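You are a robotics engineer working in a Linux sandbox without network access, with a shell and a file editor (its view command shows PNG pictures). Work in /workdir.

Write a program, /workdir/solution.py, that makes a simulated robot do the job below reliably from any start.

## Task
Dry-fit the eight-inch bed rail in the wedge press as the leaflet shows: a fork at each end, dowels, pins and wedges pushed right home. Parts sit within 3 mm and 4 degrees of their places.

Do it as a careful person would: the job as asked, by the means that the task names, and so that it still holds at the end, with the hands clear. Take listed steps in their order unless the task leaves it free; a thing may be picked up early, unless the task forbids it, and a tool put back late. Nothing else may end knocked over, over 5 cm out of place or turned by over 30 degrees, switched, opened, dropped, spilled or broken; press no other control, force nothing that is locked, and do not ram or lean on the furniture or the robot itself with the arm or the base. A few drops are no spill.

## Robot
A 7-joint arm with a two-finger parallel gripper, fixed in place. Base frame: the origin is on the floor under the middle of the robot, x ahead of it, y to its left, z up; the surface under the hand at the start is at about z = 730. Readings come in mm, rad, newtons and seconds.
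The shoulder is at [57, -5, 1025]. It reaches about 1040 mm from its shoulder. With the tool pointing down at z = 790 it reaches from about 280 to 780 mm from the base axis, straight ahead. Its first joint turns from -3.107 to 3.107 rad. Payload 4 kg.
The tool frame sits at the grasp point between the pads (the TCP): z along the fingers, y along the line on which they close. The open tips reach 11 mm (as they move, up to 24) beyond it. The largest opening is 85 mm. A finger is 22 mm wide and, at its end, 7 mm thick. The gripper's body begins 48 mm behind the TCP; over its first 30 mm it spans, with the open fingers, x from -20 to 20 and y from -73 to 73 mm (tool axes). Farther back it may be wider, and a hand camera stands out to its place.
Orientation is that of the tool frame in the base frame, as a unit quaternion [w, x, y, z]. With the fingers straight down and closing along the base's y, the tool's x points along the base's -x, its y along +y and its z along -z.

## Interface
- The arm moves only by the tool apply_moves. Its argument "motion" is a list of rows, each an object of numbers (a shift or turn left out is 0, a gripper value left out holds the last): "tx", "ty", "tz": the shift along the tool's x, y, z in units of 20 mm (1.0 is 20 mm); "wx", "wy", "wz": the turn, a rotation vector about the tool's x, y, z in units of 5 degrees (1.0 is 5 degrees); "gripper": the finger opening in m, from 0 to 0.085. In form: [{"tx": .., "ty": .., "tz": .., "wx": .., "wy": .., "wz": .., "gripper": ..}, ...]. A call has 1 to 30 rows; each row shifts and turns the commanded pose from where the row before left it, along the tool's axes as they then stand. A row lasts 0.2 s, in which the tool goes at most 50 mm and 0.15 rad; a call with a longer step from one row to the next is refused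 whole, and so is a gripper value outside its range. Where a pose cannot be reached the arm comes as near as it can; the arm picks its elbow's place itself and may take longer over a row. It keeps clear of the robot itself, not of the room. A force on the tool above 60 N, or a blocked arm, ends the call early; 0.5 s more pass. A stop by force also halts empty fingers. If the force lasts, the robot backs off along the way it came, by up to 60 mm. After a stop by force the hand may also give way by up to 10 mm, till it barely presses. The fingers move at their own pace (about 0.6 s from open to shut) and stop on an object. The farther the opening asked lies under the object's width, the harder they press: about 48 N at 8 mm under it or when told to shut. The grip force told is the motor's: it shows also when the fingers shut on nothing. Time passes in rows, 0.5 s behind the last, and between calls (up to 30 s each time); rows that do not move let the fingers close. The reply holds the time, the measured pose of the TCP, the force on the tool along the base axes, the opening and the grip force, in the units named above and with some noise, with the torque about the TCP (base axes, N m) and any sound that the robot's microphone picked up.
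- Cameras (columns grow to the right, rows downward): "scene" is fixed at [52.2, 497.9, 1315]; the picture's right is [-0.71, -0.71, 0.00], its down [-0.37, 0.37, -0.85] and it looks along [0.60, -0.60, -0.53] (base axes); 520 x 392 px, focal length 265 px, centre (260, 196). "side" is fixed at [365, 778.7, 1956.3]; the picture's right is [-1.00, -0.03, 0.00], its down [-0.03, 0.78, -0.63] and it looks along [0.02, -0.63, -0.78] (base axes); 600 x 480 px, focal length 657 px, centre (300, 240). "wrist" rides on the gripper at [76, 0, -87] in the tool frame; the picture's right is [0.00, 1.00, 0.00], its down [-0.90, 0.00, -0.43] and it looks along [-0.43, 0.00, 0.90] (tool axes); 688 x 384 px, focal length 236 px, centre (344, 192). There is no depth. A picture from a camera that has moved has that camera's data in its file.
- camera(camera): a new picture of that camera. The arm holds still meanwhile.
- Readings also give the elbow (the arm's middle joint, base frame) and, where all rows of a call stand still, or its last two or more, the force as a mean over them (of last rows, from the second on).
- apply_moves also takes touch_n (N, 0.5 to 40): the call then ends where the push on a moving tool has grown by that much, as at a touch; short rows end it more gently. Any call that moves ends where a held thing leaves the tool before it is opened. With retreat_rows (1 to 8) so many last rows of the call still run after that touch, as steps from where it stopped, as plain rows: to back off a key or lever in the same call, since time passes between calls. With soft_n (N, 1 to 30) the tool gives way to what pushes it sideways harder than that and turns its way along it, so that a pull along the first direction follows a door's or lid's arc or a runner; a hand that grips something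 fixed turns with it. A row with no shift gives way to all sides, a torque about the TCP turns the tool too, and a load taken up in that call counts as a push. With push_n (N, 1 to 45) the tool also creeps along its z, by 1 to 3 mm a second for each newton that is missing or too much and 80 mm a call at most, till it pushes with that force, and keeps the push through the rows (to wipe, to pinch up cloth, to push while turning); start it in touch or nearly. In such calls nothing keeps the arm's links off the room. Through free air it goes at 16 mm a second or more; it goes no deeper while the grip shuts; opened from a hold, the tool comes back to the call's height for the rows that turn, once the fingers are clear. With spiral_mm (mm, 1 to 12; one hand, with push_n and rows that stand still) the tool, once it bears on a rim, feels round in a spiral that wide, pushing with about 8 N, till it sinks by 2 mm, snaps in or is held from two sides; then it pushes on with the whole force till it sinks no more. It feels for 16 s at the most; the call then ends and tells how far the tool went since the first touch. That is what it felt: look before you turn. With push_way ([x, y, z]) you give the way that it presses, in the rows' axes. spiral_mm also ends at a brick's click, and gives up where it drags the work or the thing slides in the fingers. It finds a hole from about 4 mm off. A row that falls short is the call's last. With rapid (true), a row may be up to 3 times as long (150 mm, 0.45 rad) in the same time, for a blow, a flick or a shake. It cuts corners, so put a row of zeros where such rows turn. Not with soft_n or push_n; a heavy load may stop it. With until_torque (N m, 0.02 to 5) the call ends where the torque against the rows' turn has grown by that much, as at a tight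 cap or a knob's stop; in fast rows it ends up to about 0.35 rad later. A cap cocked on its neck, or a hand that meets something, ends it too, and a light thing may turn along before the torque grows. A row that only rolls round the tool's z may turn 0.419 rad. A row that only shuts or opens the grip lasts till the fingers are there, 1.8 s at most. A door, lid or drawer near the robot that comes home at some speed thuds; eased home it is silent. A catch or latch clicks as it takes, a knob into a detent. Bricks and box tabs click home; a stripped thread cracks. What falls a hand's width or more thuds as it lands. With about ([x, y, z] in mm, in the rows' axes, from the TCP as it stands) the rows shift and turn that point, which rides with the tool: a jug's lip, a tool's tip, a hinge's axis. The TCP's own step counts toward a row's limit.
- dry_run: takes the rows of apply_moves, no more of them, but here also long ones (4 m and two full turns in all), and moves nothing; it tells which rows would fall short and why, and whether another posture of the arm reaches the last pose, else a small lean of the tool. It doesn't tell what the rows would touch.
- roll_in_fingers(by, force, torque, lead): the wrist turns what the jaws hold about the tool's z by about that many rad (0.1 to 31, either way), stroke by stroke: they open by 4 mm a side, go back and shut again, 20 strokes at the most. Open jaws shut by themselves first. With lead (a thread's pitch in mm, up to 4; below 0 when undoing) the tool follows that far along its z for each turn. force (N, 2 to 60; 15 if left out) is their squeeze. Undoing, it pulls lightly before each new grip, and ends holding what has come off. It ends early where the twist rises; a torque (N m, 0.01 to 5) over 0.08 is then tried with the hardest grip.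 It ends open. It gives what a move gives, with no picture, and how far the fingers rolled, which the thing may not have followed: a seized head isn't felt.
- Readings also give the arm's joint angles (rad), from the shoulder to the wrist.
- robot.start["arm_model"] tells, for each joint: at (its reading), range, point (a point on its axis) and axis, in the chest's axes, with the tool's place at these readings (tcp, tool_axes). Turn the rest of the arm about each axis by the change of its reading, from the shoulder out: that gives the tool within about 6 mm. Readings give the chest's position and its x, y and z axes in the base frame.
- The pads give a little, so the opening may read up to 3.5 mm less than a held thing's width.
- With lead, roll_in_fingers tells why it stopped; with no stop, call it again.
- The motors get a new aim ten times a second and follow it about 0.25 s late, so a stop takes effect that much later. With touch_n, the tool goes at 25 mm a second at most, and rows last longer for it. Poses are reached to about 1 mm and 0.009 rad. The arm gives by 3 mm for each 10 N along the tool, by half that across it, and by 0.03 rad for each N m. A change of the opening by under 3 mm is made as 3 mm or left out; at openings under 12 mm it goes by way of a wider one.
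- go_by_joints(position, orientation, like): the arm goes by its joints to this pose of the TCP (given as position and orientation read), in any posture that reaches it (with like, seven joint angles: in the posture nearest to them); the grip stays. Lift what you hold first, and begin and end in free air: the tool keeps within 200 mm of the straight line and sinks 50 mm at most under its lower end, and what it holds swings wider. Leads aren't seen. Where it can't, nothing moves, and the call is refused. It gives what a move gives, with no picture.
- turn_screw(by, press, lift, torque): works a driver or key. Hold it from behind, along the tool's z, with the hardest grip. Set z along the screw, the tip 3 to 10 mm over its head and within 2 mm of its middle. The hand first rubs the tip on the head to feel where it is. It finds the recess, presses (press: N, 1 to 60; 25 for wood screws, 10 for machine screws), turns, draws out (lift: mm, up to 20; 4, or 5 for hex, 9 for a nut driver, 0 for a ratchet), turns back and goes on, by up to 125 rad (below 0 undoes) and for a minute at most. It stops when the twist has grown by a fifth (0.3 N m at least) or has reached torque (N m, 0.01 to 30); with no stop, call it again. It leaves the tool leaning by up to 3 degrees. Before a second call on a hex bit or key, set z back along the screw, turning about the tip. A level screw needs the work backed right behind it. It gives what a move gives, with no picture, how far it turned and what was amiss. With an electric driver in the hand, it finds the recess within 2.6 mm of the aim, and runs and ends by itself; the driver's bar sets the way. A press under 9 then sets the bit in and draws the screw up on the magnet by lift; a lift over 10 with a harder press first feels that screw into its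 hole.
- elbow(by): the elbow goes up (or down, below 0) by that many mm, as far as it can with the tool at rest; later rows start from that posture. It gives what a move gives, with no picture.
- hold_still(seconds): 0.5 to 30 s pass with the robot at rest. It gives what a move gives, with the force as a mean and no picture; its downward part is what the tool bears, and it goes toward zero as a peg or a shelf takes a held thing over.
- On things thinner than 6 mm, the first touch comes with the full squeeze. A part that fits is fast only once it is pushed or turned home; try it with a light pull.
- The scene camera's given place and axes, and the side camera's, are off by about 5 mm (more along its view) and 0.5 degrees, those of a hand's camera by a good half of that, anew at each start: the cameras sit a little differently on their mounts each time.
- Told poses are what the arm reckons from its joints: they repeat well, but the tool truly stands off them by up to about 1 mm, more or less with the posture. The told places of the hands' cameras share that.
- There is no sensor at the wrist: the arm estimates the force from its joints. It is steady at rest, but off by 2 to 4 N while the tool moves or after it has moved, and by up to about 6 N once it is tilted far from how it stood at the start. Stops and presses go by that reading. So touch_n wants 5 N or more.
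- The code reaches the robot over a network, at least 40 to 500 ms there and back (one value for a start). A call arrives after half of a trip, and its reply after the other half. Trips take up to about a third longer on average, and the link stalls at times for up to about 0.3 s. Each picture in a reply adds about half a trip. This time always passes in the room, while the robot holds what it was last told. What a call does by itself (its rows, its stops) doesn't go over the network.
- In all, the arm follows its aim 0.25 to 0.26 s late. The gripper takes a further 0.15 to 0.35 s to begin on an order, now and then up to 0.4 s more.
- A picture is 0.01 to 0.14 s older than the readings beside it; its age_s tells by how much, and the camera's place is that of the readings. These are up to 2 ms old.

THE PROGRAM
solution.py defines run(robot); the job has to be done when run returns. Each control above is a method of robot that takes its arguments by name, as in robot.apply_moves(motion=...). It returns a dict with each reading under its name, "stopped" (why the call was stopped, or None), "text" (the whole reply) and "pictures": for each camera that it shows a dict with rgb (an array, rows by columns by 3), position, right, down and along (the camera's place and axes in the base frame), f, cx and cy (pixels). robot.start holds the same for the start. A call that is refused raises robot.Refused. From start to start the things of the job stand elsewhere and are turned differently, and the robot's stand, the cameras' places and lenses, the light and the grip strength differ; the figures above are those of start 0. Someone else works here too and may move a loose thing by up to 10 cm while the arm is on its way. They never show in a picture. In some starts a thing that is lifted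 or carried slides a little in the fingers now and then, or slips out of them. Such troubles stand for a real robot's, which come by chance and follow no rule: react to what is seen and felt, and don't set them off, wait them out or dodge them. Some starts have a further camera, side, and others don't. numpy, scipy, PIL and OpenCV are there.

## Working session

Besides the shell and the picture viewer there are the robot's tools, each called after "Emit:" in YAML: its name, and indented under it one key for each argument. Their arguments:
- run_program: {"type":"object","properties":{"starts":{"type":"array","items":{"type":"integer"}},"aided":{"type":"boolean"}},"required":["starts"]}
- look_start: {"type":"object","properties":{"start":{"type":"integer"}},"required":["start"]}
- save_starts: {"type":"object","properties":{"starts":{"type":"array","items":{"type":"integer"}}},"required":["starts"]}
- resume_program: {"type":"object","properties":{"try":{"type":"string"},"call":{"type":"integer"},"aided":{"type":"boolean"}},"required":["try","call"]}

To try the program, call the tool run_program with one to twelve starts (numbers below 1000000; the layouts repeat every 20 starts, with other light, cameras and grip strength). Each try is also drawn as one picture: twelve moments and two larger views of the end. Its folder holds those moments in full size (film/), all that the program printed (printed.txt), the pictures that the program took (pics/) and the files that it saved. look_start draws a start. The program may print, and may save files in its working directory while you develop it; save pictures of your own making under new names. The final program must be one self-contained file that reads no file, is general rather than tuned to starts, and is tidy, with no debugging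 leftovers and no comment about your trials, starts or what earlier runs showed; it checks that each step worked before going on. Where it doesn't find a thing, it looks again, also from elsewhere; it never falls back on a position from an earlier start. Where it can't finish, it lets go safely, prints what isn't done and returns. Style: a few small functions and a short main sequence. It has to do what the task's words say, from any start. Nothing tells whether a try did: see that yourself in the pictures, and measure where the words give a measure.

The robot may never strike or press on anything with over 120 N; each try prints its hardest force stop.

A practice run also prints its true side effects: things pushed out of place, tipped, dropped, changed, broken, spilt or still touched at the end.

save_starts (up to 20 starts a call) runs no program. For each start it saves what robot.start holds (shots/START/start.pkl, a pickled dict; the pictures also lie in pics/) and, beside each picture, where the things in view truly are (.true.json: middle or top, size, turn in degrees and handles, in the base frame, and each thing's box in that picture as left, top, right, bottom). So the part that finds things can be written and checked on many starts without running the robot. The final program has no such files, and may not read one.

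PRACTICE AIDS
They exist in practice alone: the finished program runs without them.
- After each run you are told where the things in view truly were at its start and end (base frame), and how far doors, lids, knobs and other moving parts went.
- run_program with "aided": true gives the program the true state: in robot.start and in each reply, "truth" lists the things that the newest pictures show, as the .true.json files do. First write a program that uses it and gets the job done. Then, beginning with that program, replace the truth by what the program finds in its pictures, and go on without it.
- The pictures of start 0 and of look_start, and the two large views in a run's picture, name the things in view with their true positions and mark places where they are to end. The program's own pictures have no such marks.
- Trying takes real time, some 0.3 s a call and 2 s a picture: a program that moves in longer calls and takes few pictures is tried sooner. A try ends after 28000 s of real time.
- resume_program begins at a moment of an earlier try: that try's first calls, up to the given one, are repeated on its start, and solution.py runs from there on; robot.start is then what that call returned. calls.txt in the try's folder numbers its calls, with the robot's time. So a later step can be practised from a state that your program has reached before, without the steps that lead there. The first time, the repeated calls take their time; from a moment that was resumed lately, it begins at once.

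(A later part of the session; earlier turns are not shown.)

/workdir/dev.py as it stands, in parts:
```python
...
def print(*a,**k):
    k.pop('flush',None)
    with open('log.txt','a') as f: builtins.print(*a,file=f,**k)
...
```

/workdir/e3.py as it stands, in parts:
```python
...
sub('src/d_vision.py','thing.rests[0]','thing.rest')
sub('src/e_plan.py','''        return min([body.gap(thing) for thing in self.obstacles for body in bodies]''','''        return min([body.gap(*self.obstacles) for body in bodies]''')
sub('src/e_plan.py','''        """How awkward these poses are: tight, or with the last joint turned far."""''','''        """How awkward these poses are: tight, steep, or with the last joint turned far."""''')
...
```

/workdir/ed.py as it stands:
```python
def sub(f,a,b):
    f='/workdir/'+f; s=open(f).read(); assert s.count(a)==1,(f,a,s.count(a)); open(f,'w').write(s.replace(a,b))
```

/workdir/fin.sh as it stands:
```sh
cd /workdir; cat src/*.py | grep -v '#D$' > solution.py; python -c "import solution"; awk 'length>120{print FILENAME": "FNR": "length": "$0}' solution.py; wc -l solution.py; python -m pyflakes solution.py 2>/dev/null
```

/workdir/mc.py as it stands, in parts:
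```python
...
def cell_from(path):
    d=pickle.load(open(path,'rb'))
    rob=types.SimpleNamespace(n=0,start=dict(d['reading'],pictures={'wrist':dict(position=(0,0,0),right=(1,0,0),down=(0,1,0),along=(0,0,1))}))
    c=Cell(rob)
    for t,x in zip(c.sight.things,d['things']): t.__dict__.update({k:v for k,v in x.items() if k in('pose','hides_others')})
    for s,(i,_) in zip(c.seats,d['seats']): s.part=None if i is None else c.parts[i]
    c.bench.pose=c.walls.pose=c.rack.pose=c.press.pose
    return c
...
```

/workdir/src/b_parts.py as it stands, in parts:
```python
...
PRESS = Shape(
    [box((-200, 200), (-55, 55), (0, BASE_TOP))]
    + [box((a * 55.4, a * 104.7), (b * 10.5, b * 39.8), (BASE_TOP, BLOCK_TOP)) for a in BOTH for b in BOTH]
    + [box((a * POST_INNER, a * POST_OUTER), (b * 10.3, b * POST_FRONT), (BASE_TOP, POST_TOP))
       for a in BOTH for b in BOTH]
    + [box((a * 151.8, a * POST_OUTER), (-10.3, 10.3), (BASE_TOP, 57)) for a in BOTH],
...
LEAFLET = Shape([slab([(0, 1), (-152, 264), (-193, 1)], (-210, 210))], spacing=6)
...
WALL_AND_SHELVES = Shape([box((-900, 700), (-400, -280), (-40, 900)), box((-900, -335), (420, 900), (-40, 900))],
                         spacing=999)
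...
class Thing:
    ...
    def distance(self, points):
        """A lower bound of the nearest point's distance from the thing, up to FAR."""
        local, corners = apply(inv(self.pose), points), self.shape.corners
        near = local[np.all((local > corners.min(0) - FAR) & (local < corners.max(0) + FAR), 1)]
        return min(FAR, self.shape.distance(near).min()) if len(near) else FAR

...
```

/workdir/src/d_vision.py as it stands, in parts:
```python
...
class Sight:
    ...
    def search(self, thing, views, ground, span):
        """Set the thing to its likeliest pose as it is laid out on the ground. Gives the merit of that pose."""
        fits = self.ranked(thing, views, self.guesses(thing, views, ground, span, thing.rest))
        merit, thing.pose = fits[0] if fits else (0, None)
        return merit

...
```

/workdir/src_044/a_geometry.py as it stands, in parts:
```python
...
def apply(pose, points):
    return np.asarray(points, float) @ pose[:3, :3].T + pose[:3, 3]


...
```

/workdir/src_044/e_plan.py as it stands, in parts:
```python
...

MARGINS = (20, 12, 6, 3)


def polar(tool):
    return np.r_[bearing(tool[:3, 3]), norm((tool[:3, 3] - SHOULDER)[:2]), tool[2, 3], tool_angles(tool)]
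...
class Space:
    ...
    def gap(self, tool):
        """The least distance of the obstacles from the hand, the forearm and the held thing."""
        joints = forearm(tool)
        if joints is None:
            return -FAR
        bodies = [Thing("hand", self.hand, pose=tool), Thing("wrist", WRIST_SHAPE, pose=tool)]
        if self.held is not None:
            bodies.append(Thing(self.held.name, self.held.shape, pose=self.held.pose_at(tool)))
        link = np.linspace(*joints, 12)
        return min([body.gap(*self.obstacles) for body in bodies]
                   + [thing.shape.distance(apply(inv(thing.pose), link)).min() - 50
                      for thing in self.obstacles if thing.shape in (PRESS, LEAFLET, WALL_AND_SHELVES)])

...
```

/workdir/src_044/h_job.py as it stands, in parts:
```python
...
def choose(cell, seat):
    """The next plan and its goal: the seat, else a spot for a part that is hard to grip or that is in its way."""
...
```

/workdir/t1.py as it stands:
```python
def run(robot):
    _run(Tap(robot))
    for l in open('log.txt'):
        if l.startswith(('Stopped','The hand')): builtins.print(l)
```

```bash
cd /workdir && cat src/h_job.py; cat o53.py; cat o50.py
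```

```text
# ---------------------------------------------------------------- handling parts

PECKS = ((0, 0), (-1, 0), (1, 0), (0, 1.1), (0, -1.1), (-2, 0), (2, 0), (-3.5, 0), (3.5, 0))


def spot(cell, part, pose):
    """A seat for setting the part down at this pose."""
    mouth = 42 if part.long else 8 if pose is not part.origin else 20
    return Seat(part.name, cell.press, inv(cell.press.pose) @ pose, [(0, 0, mouth + 32), (0, 0, mouth)], HALF_TURN[:1])


def open_poses(part, rest, press, obstacles):
    """Poses of the part on the open bench, from where it is easily gripped, the nearest first."""
    space, parked, middle = Space(obstacles, 85), copy.copy(part), apply(rest, part.shape.middle) * (1, 1, 0)
    places = apply(press.pose, np.mgrid[-470:340:50, -170:191:40, 0:1].reshape(3, -1).T)
    for place, yaw in itertools.product(sorted(places, key=lambda place: norm(place - part.centre)), range(0, 360, 45)):
        parked.pose = frame(place, (0, 0, heading(press.pose[:3, 0]) + yaw)) @ frame(-middle) @ rest
        over = (tool_pose(parked.centre + (0, 0, 45), heading(parked.pose[:3, 1]) + side) for side in CROSSWISE)
        if parked.gap(*[t for t in obstacles if t.name != "bench"]) > 28 and min(map(space.gap, over)) > 15:
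            yield parked.pose


def parkings(cell, part, rest, obstacles):
    """Plans and places for setting the part down in the open in this way."""
    choices = [hold for hold in part.spare if (rest @ hold.tool)[2, 2] < -0.42]
    picks = [plan for plan in grasps(part, choices, obstacles)
             if Space([part], plan.hold.opening).gap(plan.pose @ plan.hold.tool) > 1]
    for pose in open_poses(part, rest, cell.press, obstacles) if picks else ():
        if plan := best_plan(picks, spot(cell, part, pose), obstacles):
            yield plan, spot(cell, part, pose)


def park_upright(cell, part):
    """A plan and a spot for setting the part down upright in the open, or None."""
    choices = (choice for rest in part.uprights for choice in parkings(cell, part, rest, cell.obstacles(part)))
    return min(itertools.islice(choices, 12), key=lambda choice: choice[0].cost, default=None)


def park_lying(cell, part, seat, rests, obstacles):
    """A plan and a spot for laying a part down in the first of these ways, to be turned on by the others, or None."""
    parked = copy.copy(part)
    for plan, parking in itertools.islice(parkings(cell, part, rests[0], obstacles), 60) if rests else ():
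        parked.pose = parking.pose()
        if (plan_fitting(parked, seat, obstacles) or any(parkings(cell, parked, part.lies[0], obstacles))
                or park_lying(cell, parked, seat, rests[1:], obstacles)):
            return plan, parking
    return None


def park(cell, part, seat):
    """A plan and a spot that bring a part nearer to a good grip: upright, tipped over, or just into the open."""
    tipped, obstacles = part.lies[1:2], cell.obstacles(part)
    as_it_lies = max(part.lies, key=lambda rest: part.pose[2, :3] @ rest[2, :3])
    return (park_upright(cell, part) or park_lying(cell, part, seat, tipped, obstacles)
            or park_lying(cell, part, seat, [as_it_lies] + tipped, obstacles))


def choose(cell, seat):
    """The next plan and its goal: the seat, else a spot for a part that is hard to grip or that is in its way."""
    parts = cell.loose(seat.kind)
    plans = filter(None, (plan_fitting(part, seat, cell.obstacles(part)) for part in parts))
    plan = next(plans, None) if len(parts) > 2 else min(plans, key=lambda plan: plan.cost, default=None)
    if plan:
        return plan, seat
    beside = sorted((part for part in cell.loose() if 25 > part.gap(*parts) and part not in parts),
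                    key=lambda part: part.gap(*parts))
    for choice in itertools.chain((park(cell, part, seat) for part in parts),
                                  (park_upright(cell, part) for part in beside)):
        if choice:
            return choice
    raise Stuck(f"the {seat.kind} can't be gripped")


def approach(cell, part, hold):
    """Bring the open fingers near a part, and see on the way just where it lies."""
    cell.arm.set_fingers(hold.opening)
    near = part.pose @ hold.tool @ shift(z=-45)
    if part.long:
        sides = heading(part.pose[:3, 0]) + np.array(CROSSWISE)
        views = cell.views_of(part.centre, 180, sorted(sides, key=lambda yaw: abs(wrap(yaw - bearing(part.centre)))))
    else:
        ways = (cell.space().climb(near, max(near[2, 3] + 50, BENCH_Z + 170), margin) for margin in MARGINS)
        cell.travel(next(filter(None, ways), [near])[-1])
        views = [cell.look()]
    for view in itertools.islice(views, 1):
        confirm(cell, part, view)
    cell.travel(part.pose @ hold.tool @ shift(z=-45), 0)
    confirm(cell, part, cell.look(), not part.long)


def take(cell, plan):
    """Pick up a part."""
    arm, (_, part, part.pose, hold) = cell.arm, plan
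    print("  hold", part.name, round(plan.cost, 1), tool_angles(part.pose @ hold.tool), hold.opening) #D
    part.tried += (part.pose @ hold.tool,)
    approach(cell, part, hold)
    arm.move(part.pose @ hold.tool @ shift(z=-25), part.pose @ hold.tool, touch_n=10)
    if norm((arm.tool - part.pose @ hold.tool)[:3, 3]) < 3.5:
        arm.set_fingers(0)
    print("  shut", arm.opening, arm.reading["gripper_force"], arm.force) #D
    if not -4.5 < arm.opening - hold.width < 2:
        arm.set_fingers(hold.opening)
        arm.glide(arm.aim @ shift(z=-45))
        lose(part)
    view = cell.look()
    off = unframe(inv(view.tool) @ part.pose @ hold.tool)
    part.grip = frame(off[:3] * (1, 0, 1), off[3:] * (0, 1, 0)) @ inv(hold.tool)
    part.hold, part.origin, cell.held = hold, part.pose, part
    cell.sight.refine(part, [view], (hold.play ** 0.5, 0.4, 1, 0.01, 0.7 * hold.play, 0.1), (4, 2.5, 1.5, 1.5))
    arm.glide(shift(z=20) @ arm.aim, step=10)
    arm.glide(shift(z=25) @ arm.aim)
    if check_grip(cell)[1] > 12:
        raise Trouble(f"the {part.name} has slid too far in the fingers")


def check_grip(cell):
    """See how the part sits in the fingers. Gives the view, and how far the part has moved in them."""
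    part, before = cell.held, cell.held.grip
    if cell.slipped:
        raise Trouble(f"the {part.name} has slipped out")
    view = cell.look()
    cell.sight.refit_held(part, view)
    moved = norm(apply(part.grip, part.shape.corners) - apply(before, part.shape.corners), axis=1).max()
    print("   grip", cell.arm.robot.n, part.name, round(moved, 1), unframe(inv(before @ part.pivot(view.tool)) @ part.grip @ part.pivot(view.tool)), cell.arm.opening) #D
    if moved > 2.5: print("  SLID", cell.arm.robot.n, part.name, round(moved, 1)) #D
    return view, moved


def bring(cell, seat):
    """Carry the held part to the mouth of its seat."""
    cell.travel(cell.tool_at(seat, seat.lead[0]))
    for away in seat.lead[1:]:
        check_grip(cell)
        if not cell.arm.move(cell.tool_at(seat, away), touch_n=8):
            raise Trouble(f"the {seat.kind} met something on its way")
        cell.arm.settle()


def feel_in(cell, seat, aside):
    """Feel the held part into its seat from a little aside, as far as it goes with ease. Gives the way left."""
    arm, part, mouth = cell.arm, cell.held, seat.lead[-1]
    view, moved = check_grip(cell)
    if seat.base is not cell.press:
        cell.sight.refine(seat.base, [view], (0.5, 0.4, 0.1, 0.05, 0.02, 0.05), (2.5, 1.5, 1.5))
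    if moved > 1:
        arm.glide(cell.tool_at(seat, mouth + aside))
    print("  mouth", seat.offset(arm.tool @ part.grip) - np.r_[mouth, 0, 0, 0]) #D
    start, rest = cell.shifted_to(seat, mouth + aside), arm.force
    goal = cell.shifted_to(seat, (mouth * (seat.way == 0) + aside) / 2 - seat.short * seat.way)
    if arm.move(start, frame(12 * seat.direction) @ start, step=1.5, touch_n=8):
        caught = seat.base is cell.press and (rest - arm.force) @ seat.direction > 3.5
        if not part.long or (not caught and check_grip(cell)[1] < 3.5):
            arm.move(frame(2.5 * seat.direction) @ goal, touch_n=9)
    way_left = (goal - arm.tool)[:3, 3]
    left, entered = way_left @ seat.direction, -mouth @ seat.way - seat.short - (14 if part.long else 10)
    print("  in", seat.kind, aside, seat.offset(arm.tool @ part.grip), arm.force, str(arm.reading["stopped"])[:20]) #D
    if 4 < left < entered and norm(np.cross(way_left, seat.direction)) < 3:
        left = arm.shove(goal, seat.direction, 4, 24)
        arm.move(frame(-left * seat.direction) @ goal)
    return left + seat.short


def enter(cell, seat):
    """Bring the held part into its seat, far enough to let go of it."""
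    bring(cell, seat)
    for aside in np.array(PECKS) @ np.eye(3)[seat.way == 0][::1 if cell.held.long else -1]:
        if feel_in(cell, seat, aside) < seat.enough and not cell.slipped:
            return
        cell.arm.glide(cell.tool_at(seat, seat.lead[-1] + aside))
    raise Trouble(f"the {seat.kind} doesn't go in")


def let_go(cell):
    """Open the fingers and draw them clear of the part."""
    arm, part, cell.held = cell.arm, cell.held, None
    part.pose, part.grip = arm.tool @ part.grip, None
    arm.set_fingers(part.hold.width + 8)
    arm.glide(next(tool for tool in (arm.aim @ shift(z=-back) for back in itertools.count(25, 5))
                   if part.gap(Thing("hand", gripper_shape(0), pose=tool)) > 4))


def set_down(cell, place):
    """Set the held part down. It has to be found anew, as it may settle in another way."""
    enter(cell, place)
    cell.held.lost = True
    let_go(cell)


def empty_hand(cell):
    """After a trouble: take note of a part that has slipped out, or put the held one back."""
    part = cell.held
    if cell.slipped:
        part.pose, part.grip, part.lost, cell.held = cell.arm.tool @ part.grip, None, True, None
        part.pose = landing(cell, part)
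    elif part is not None:
        set_down(cell, spot(cell, part, part.origin))


def plan_poke(cell, seat):
    """The best tool pose at which the shut fingers touch the back of the part when it is home."""
    back, way, tips = apply(seat.pose(), seat.part.back), seat.direction, finger_reach(0)
    along = way if seat.way[2] == 0 else cell.press.pose[:3, 0]
    space, pokes = Space(cell.obstacles(seat.part), 0), []
    for side, tilt in itertools.product(BOTH, range(-25, 26, 5)):
        yaw, slope = heading(side * along), np.tan(np.radians(side * tilt))
        if seat.way[2]:
            poke = tool_pose(back, yaw, tilt) @ shift(z=-tips - 3 * abs(slope))
        else:
            poke = tool_pose(back + 15 * (way * min(0, slope) - (0, 0, 1)), yaw, tilt) @ shift(-11.3 * side, 0, -tips)
        cost = space.cost([poke, frame(-(seat.enough + 6) * way) @ poke])
        pokes.append((cost + abs(tilt) + abs(tool_angles(poke) - tool_angles(cell.arm.aim))[0] / 60, poke))
    return min(pokes, key=lambda choice: choice[0])[1]


def press_home(cell, seat):
    """Push the part in with the shut fingers. Tells whether they felt it stop at home."""
    arm, part, way = cell.arm, seat.part, seat.direction
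    poke, left = plan_poke(cell, seat), seat.left(part.pose)
    arm.set_fingers(0)
    cell.travel(frame(-(left + 7) * way) @ poke, 0)
    for _ in range(4):
        arm.move(frame(-(min(left, 6) + 1 if seat.kind == "wedge" else left + 1) * way) @ poke, step=5)
        left = arm.shove(poke, way, 2.5, 50 if seat.way[2] else 24)
        arm.move(frame(-(max(left, 0) + 8) * way) @ poke)
        arm.settle()
        if left < 2.5:
            break
    arm.glide(shift(z=30) @ arm.aim)
    part.pose = frame(-max(left, 0) * way) @ seat.pose()
    return -4 < left < 2.5


# ---------------------------------------------------------------- the job

def fill(cell, seat):
    """Put a part into the seat. One that can't be gripped for it is first set down in a better way."""
    for _ in range(5):
        for part in cell.parts:
            if part.lost:
                find(cell, part)
        plan, goal = choose(cell, seat)
        if goal is not seat: print("  PARK", plan.part.name, goal.place[:3, 3], goal.place[2, :3]) #D
        take(cell, plan)
        if goal is seat:
            enter(cell, seat)
            seat.part = plan.part
            return let_go(cell)
        set_down(cell, goal)
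    raise Stuck(f"the {seat.kind} can't be gripped for its place")


def is_home(cell, seat):
    """Push the part home where that is needed, and check it. A fork that stands aside is to be placed again."""
    pushed = seat.kind in ("dowel", "pin", "wedge")
    felt = (pushed or seat.left(seat.part.pose) > 2.5) and press_home(cell, seat)
    if felt and pushed:
        return True
    if abs(inspect(cell, seat)[0]) > 2.3 and seat.kind == "fork":
        seat.part = None
        return False
    return felt or (not pushed and seat.left(seat.part.pose) < 2.5)


def complete(cell, seat):
    """Fit a part into the seat, and try again after a trouble."""
    for _ in range(7):
        try:
            empty_hand(cell)
            if seat.part is None or seat.part.lost:
                seat.part = None
                fill(cell, seat)
            if is_home(cell, seat):
                seat.part.pose = seat.part.pose if seat.kind == "wide board" else seat.pose()
                return
        except Trouble as trouble:
            print("  TROUBLE", cell.arm.robot.n, trouble, cell.arm.opening) #D
            print(f"Trying again: {trouble}.")
    raise Stuck(f"the {seat.kind} doesn't go home")


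def withdraw(cell):
    """Set down what is still held, and take the hand up and clear."""
    arm = cell.arm
    arm.aim = arm.tool
    try:
        empty_hand(cell)
    except Trouble:
        if cell.held is not None:
            arm.move(shift(z=BENCH_Z - arm.aim[2, 3]) @ arm.aim, touch_n=8)
            let_go(cell)
    cell.travel(raised(arm.aim, BENCH_Z + 400, True))


def run(robot):
    cell = Cell(robot)
    left = list(cell.seats)
    try:
        survey(cell)
        while left:
            complete(cell, left[0])
            left.pop(0)
    except (Stuck, Trouble, robot.Refused) as reason:
        print(f"Stopped: {reason}. Not fitted: {', '.join(seat.kind for seat in left)}.")
    try:
        withdraw(cell)
    except (Trouble, robot.Refused) as reason:
        print(f"The hand is not clear: {reason}.")
exec(open('o43.py').read())
rows=[]; dev=[]
for run in sorted(glob.glob('runs/04[578]*')):
    fs=sorted(glob.glob(run+'/look_*.pkl'))[14:]
    for f in fs:
        p,t,d=pickle.load(open(f,'rb')); j=forearm(t)
        if j is None or d['things'][1]['pose'] is None: continue
        press=d['things'][0]['pose']; link=np.linspace(*j,12); real=np.linspace(d['reading']['elbow'],j[1],12)
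        dev.append(norm(real[0]-link[0])); g=[]
        for sh,pose in ((PRESS,press),(LEAFLET,d['things'][1]['pose']),(WALL_AND_SHELVES,press)):
            g.append(((sh.distance(apply(inv(pose),link))-np.linspace(140,50,12)).min(),sh.distance(apply(inv(pose),real)).min()-45))
        rows.append((run[5:],int(f[-8:-4]),np.array(g)))
print('elbow dev',np.percentile(dev,[50,90,99,100]).round(),len(dev))
for k,name in enumerate(('press','leaflet','walls')):
    R=sorted(rows,key=lambda r:r[2][k,0])[:12]; print(name,[(r[0][9:],r[1],*r[2][k].round().astype(int).tolist()) for r in R])
    R=sorted(rows,key=lambda r:r[2][k,1])[:5]; print('   real',[(r[0][9:],r[1],*r[2][k].round().astype(int).tolist()) for r in R])
from mc import *
def job3(a):
    k,lay=a; paths={int(re.search(r'start(\d+)',p)[1])%20:p for p in sorted(glob.glob(f'runs/0[34][1357]*/state_{k}.pkl'))}
    c=cell_from(paths[lay]); seat=c.seats[k]; t=time.time(); pl,goal=choose(c,seat)
    tip=(pl.hold.tool@shift(z=finger_reach(pl.hold.width)))[:3,3]
    return f'{lay}:c{pl.cost:.0f},x{tip[0]:.0f},z{tip[2]:.0f},t{tool_angles(pl.pose@pl.hold.tool)[1]:.0f}{"" if goal is seat else "PARK"}'
with Pool(2) as p:
    for k in (0,7,10): print(k,*p.map(job3,[(k,l) for l in range(20)],1))
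```

```bash
cd /workdir && cp -r src src_048 && cat > p_cone.py <<'EOF'
from ed import sub
sub('src/e_plan.py','''MARGINS = (20, 12, 6, 3)
''','''MARGINS = (20, 12, 6, 3)
# The arm picks its elbow's place itself, so the forearm needs more room there than at the wrist.
FOREARM_ROOM = {PRESS: np.linspace(125, 50, 12), LEAFLET: np.linspace(125, 50, 12), WALL_AND_SHELVES: 50}
''')
sub('src/e_plan.py','''                   + [thing.shape.distance(apply(inv(thing.pose), link)).min() - 50
                      for thing in self.obstacles if thing.shape in (PRESS, LEAFLET, WALL_AND_SHELVES)])''','''                   + [min(thing.shape.distance(apply(inv(thing.pose), link)) - FOREARM_ROOM[thing.shape])
                      for thing in self.obstacles if thing.shape in FOREARM_ROOM])''')
EOF
cat ed.py; python p_cone.py; cat mk.sh; cat mc.py | head -60; sh mk.sh t1.py; time python o50.py
```

```text
def sub(f,a,b):
    f='/workdir/'+f; s=open(f).read(); assert s.count(a)==1,(f,a,s.count(a)); open(f,'w').write(s.replace(a,b))
cd /workdir; cat src/*.py dev.py ${1:-t1.py} > solution.py; python -c "import solution"
import sys,time,glob,re
from offl import *
from multiprocessing import Pool
def cell_from(path):
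    d=pickle.load(open(path,'rb'))
    rob=types.SimpleNamespace(n=0,start=dict(d['reading'],pictures={'wrist':dict(position=(0,0,0),right=(1,0,0),down=(0,1,0),along=(0,0,1))}))
    c=Cell(rob)
    for t,x in zip(c.sight.things,d['things']): t.__dict__.update({k:v for k,v in x.items() if k in('pose','hides_others')})
    for s,(i,_) in zip(c.seats,d['seats']): s.part=None if i is None else c.parts[i]
    c.bench.pose=c.walls.pose=c.rack.pose=c.press.pose
    return c
K={'dowel':(1,6),'fork':(8,9),'batten':(10,10),'pin':(11,12),'wedge':(13,14)}
def job(a):
    kind,li,seed=a; rng=np.random.default_rng(seed); k=rng.integers(K[kind][0],K[kind][1]+1)
    paths={int(re.search(r'start(\d+)',p)[1])%20:p for p in sorted(glob.glob(f'runs/03[157]*/state_{k}.pkl'))}
    lay=rng.choice(list(paths)); c=cell_from(paths[lay]); seat=c.seats[k]
    parts=c.loose(kind); part=parts[rng.integers(len(parts))]
    for p in parts:
        if p is not part: c.parts.remove(p)
    at=apply(inv(c.press.pose),part.centre); rest=part.lies[li]; mid=apply(rest,part.shape.middle)*(1,1,0)
    to=apply(inv(c.press.pose),apply(seat.pose(),part.shape.middle))
    while True:
        xy=at[:2]+(to-at)[:2]*rng.uniform(0,1)**3+rng.normal(size=2)*55
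        part.pose=c.press.pose@frame((*xy,0),(0,0,rng.uniform(0,360)))@frame(-mid)@rest
        if part.gap(*[t for t in c.obstacles(part) if t.name!='bench'])>0.5 and xy[1]<225 and xy[0]<420: break
    start=unframe(inv(c.press.pose)@part.pose@inv(rest)@frame(mid)); t=time.time(); n=0
    try:
        for n in range(5):
            plan,goal=choose(c,seat)
            if goal is seat: break
            plan.part.pose=goal.pose()
            if kind=='batten' and 0.4<abs(goal.pose()[2,2])<0.9: plan.part.pose=goal.pose()@inv(part.uprights[1])@shift(y=-4)
        else: n=-2
    except Stuck: n=-1-n*10
    return lay,n,start[[0,1,5]].round(),round(time.time()-t)
if __name__=='__main__':
    kind=sys.argv[1]; N=int(sys.argv[2])
    for li in map(int,sys.argv[3:]):
        with Pool(int(__import__('os').cpu_count())) as p: R=p.map(job,[(kind,li,s) for s in range(N)],1)
        print(kind,li,dict(collections.Counter(r[1] for r in R)),'max t',max(r[3] for r in R))
        print('   ',' '.join(f'{r[0]}:{r[2].astype(int).tolist()}' for r in R if r[1]<0),flush=True)
0 0:c1,x0,z79,t0 1:c1,x0,z79,t-0 2:c1,x0,z79,t0 3:c1,x0,z79,t-0 4:c1,x0,z79,t-0 5:c1,x0,z79,t-0 6:c1,x0,z79,t0 7:c1,x0,z79,t-0 8:c1,x0,z79,t-0 9:c1,x0,z79,t0 10:c1,x0,z79,t0 11:c1,x0,z79,t0 12:c1,x0,z79,t-0 13:c1,x0,z79,t-0 14:c1,x0,z79,t-0 15:c1,x0,z79,t0 16:c1,x0,z79,t-0 17:c1,x0,z79,t-0 18:c1,x0,z79,t0 19:c1,x0,z79,t-0
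7 0:c1,x0,z16,t0 1:c25,x-27,z36,t-10 2:c1,x-0,z16,t0 3:c1,x0,z16,t-0 4:c1,x0,z16,t0 5:c1,x-0,z16,t-0 6:c1,x0,z16,t0 7:c1,x0,z16,t-0 8:c1,x0,z16,t-0 9:c1,x0,z16,t0 10:c1,x0,z16,t0 11:c2,x0,z16,t0 12:c2,x-0,z16,t0 13:c1,x0,z16,t-0 14:c1,x0,z16,t-0 15:c1,x0,z16,t0 16:c1,x0,z16,t-0 17:c1,x0,z16,t-0 18:c15,x3,z36,t-10 19:c1,x0,z16,t-0
10 0:c20,x3,z6,t-20 1:c9,x1,z6,t-10 2:c3,x-0,z6,t-0 3:c3,x0,z6,t0 4:c3,x0,z6,t-0 5:c3,x-0,z6,t-0 6:c12,x-1,z6,t-10 7:c21,x3,z6,t-20 8:c7,x0,z6,t0 9:c4,x0,z6,t0 10:c12,x1,z6,t-10 11:c23,x3,z7,t-25 12:c3,x-0,z6,t0 13:c12,x1,z6,t-10 14:c24,x3,z7,t-25 15:c24,x3,z7,t-25 16:c13,x1,z6,t-10 17:c2,x0,z6,t0 18:c3,x0,z6,t0 19:c10,x-0,z6,t-0
real	0m13.008s
user	0m23.396s
sys	0m0.141s
```

```bash
cd /workdir && cat > o54.py <<'EOF'
from mc import *
def job3(a):
    k,lay=a; paths={int(re.search(r'start(\d+)',p)[1])%20:p for p in sorted(glob.glob(f'runs/0[34][1357]*/state_{k}.pkl'))}
    c=cell_from(paths[lay]); seat=c.seats[k]
    try: pl,goal=choose(c,seat)
    except Stuck: return f'{lay}:STUCK'
    return f'{lay}:{pl.cost:.0f}{"" if goal is seat else "PARK"}'
with Pool(2) as p:
    for k in range(15): print(k,*p.map(job3,[(k,l) for l in range(20)],1),flush=True)
EOF
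time timeout 500 python o54.py; time timeout 300 python mc.py dowel 16 1
```

```text
0 0:1 1:1 2:1 3:1 4:1 5:1 6:1 7:1 8:1 9:1 10:1 11:1 12:1 13:1 14:1 15:1 16:1 17:1 18:1 19:1
1 0:30 1:30 2:30 3:30 4:30 5:30 6:30 7:30 8:30 9:30 10:30 11:30 12:29 13:29 14:30 15:30 16:30 17:33 18:30 19:30
2 0:28 1:28 2:28 3:28 4:28 5:27 6:28 7:28 8:28 9:28 10:28 11:28 12:28 13:28 14:28 15:28 16:28 17:28 18:28 19:28
3 0:10 1:10 2:9 3:10 4:10 5:9 6:10 7:10 8:10 9:10 10:10 11:10 12:9 13:10 14:10 15:10 16:10 17:10 18:10 19:9
4 0:9 1:9 2:9 3:9 4:9 5:13 6:9 7:9 8:9 9:9 10:9 11:9 12:9 13:9 14:9 15:9 16:9 17:9 18:9 19:9
5 0:13 1:13 2:13 3:13 4:13 5:13 6:13 7:13 8:13 9:13 10:12 11:13 12:13 13:13 14:13 15:13 16:13 17:13 18:13 19:13
6 0:13 1:13 2:13 3:13 4:13 5:48PARK 6:13 7:13 8:13 9:13 10:13 11:15 12:13 13:13 14:13 15:13 16:13 17:13 18:13 19:13
7 0:1 1:25 2:1 3:1 4:1 5:1 6:1 7:1 8:1 9:1 10:1 11:2 12:2 13:1 14:1 15:1 16:1 17:1 18:15 19:1
8 0:1 1:1 2:1 3:6 4:22 5:1 6:1 7:12 8:1 9:1 10:1 11:20 12:24 13:1 14:1 15:7 16:1 17:11 18:12 19:1
9 0:1 1:1 2:1 3:6 4:1 5:1 6:1 7:1 8:14 9:1 10:1 11:1 12:1 13:1 14:1 15:1 16:1 17:14 18:1 19:1
10 0:20 1:9 2:3 3:3 4:3 5:3 6:12 7:21 8:7 9:4 10:12 11:23 12:3 13:12 14:24 15:24 16:13 17:2 18:3 19:10
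11 0:17 1:17 2:16 3:16 4:17 5:16 6:16 7:17 8:16 9:16 10:17 11:17 12:16 13:17 14:17 15:17 16:17 17:16 18:16 19:16
12 0:17 1:17 2:16 3:18 4:17 5:16 6:16 7:17 8:17 9:18 10:17 11:17 12:16 13:17 14:17 15:18 16:17 17:17 18:17 19:17
13 0:4 1:34 2:4 3:3 4:19 5:4 6:5 7:5 8:6 9:30 10:4 11:2 12:16 13:21PARK 14:17 15:4 16:5 17:17 18:17 19:5
14 0:20 1:8PARK 2:6 3:1PARK 4:2PARK 5:7 6:6 7:2PARK 8:20 9:2PARK 10:4 11:3 12:2PARK 13:1PARK 14:2PARK 15:11PARK 16:21 17:13PARK 18:27 19:25PARK
dowel 1 {1: 9, 2: 6, -11: 1} max t 105
    17:[-378, 36, 141]
real	3m52.591s
user	7m28.095s
sys	0m0.319s

real	2m56.601s
user	5m49.012s
sys	0m0.139s
```

```bash
cd /workdir && cat offl.py | head -20; cp solution.py /tmp/sol_new.py; cat src_048/*.py dev.py t1.py > solution.py; sed 's/for k in range(15)/for k in (6,13,14)/' o54.py > o55.py; time timeout 500 python o55.py; cp /tmp/sol_new.py solution.py
```

```text
# offline cell from the pictures of an unaided run
import glob,json,pickle,types,cv2,numpy as np
src=''.join(open(f).read() for f in sorted(glob.glob('/workdir/src/*.py')))
exec(compile(src,'src','exec'),globals())
np.set_printoptions(precision=2,suppress=True,linewidth=200)
TOLD=pickle.load(open('/workdir/runs/037_start202/state_0.pkl','rb'))['told']
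def pic(run,n):
    p=json.load(open(f'/workdir/runs/{run}/pics/{n:03d}_wrist.json')); p['rgb']=cv2.imread(f'/workdir/runs/{run}/pics/{n:03d}_wrist.png')[...,::-1].copy(); return p
def numbers(run): return sorted(int(f.split('/')[-1].split('_')[0]) for f in glob.glob(f'/workdir/runs/{run}/pics/*_wrist.png'))
def make(run,first=None):
    ns=numbers(run)[4:15] if first is None else first
    tool=camera_pose(pic(run,0))@inv(TOLD)
    rob=types.SimpleNamespace(n=0,start=dict(position=tool[:3,3],orientation=np.roll(Rotation.from_matrix(tool[:3,:3]).as_quat(),1),opening=85,pictures={'wrist':pic(run,0)}))
    c=Cell(rob); c.run=run
    views=[View(pic(run,n),camera_pose(pic(run,n))@inv(TOLD),85) for n in ns]
    c.sight.balance(views); c.sight.search(c.press,views,shift(300,-100,BENCH_Z),(500,700)); calibrate(c,views); calibrate(c,views); c.sight.balance(views)
    global find_press
    old=find_press; find_press=lambda cell: views
    survey(c); find_press=old
    return c
6 0:13 1:13 2:13 3:13 4:13 5:48PARK 6:13 7:13 8:13 9:13 10:13 11:15 12:13 13:13 14:13 15:13 16:13 17:13 18:13 19:13
13 0:4 1:34 2:4 3:3 4:19 5:4 6:5 7:5 8:6 9:30 10:4 11:2 12:16 13:21PARK 14:17 15:4 16:5 17:17 18:17 19:5
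14 0:20 1:8PARK 2:6 3:1PARK 4:2PARK 5:7 6:6 7:2PARK 8:20 9:2PARK 10:4 11:3 12:2PARK 13:1PARK 14:2PARK 15:11PARK 16:21 17:13PARK 18:27 19:25PARK
real	0m53.458s
user	1m37.950s
sys	0m0.190s
```

```bash
cd /workdir && sed -i "s#glob.glob('/workdir/src/\*.py')#glob.glob('/workdir/'+__import__('os').environ.get('SRC','src')+'/*.py')#" offl.py && head -4 offl.py && time SRC=src_048 timeout 500 python o55.py
```

```text
# offline cell from the pictures of an unaided run
import glob,json,pickle,types,cv2,numpy as np
src=''.join(open(f).read() for f in sorted(glob.glob('/workdir/'+__import__('os').environ.get('SRC','src')+'/*.py')))
exec(compile(src,'src','exec'),globals())
6 0:13 1:13 2:13 3:13 4:13 5:48PARK 6:13 7:13 8:13 9:13 10:13 11:15 12:13 13:13 14:13 15:13 16:13 17:13 18:13 19:13
13 0:4 1:34 2:4 3:3 4:19 5:4 6:5 7:5 8:6 9:30 10:4 11:2 12:16 13:21PARK 14:17 15:4 16:5 17:17 18:17 19:5
14 0:20 1:8PARK 2:6 3:1PARK 4:2PARK 5:7 6:6 7:2PARK 8:20 9:2PARK 10:4 11:3 12:2PARK 13:1PARK 14:2PARK 15:11PARK 16:21 17:13PARK 18:27 19:25PARK
real	0m51.599s
user	1m36.598s
sys	0m0.105s
```

```bash
cd /workdir && sh fin.sh; grep -n '#D\|print(' solution.py; grep -n 'open(\|pickle\|truth\|robot\.n\b' solution.py; cp solution.py final_049.py
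```

```text
1503 solution.py
1473:            print(f"Trying again: {trouble}.")
1499:        print(f"Stopped: {reason}. Not fitted: {', '.join(seat.kind for seat in left)}.")
1503:        print(f"The hand is not clear: {reason}.")
```

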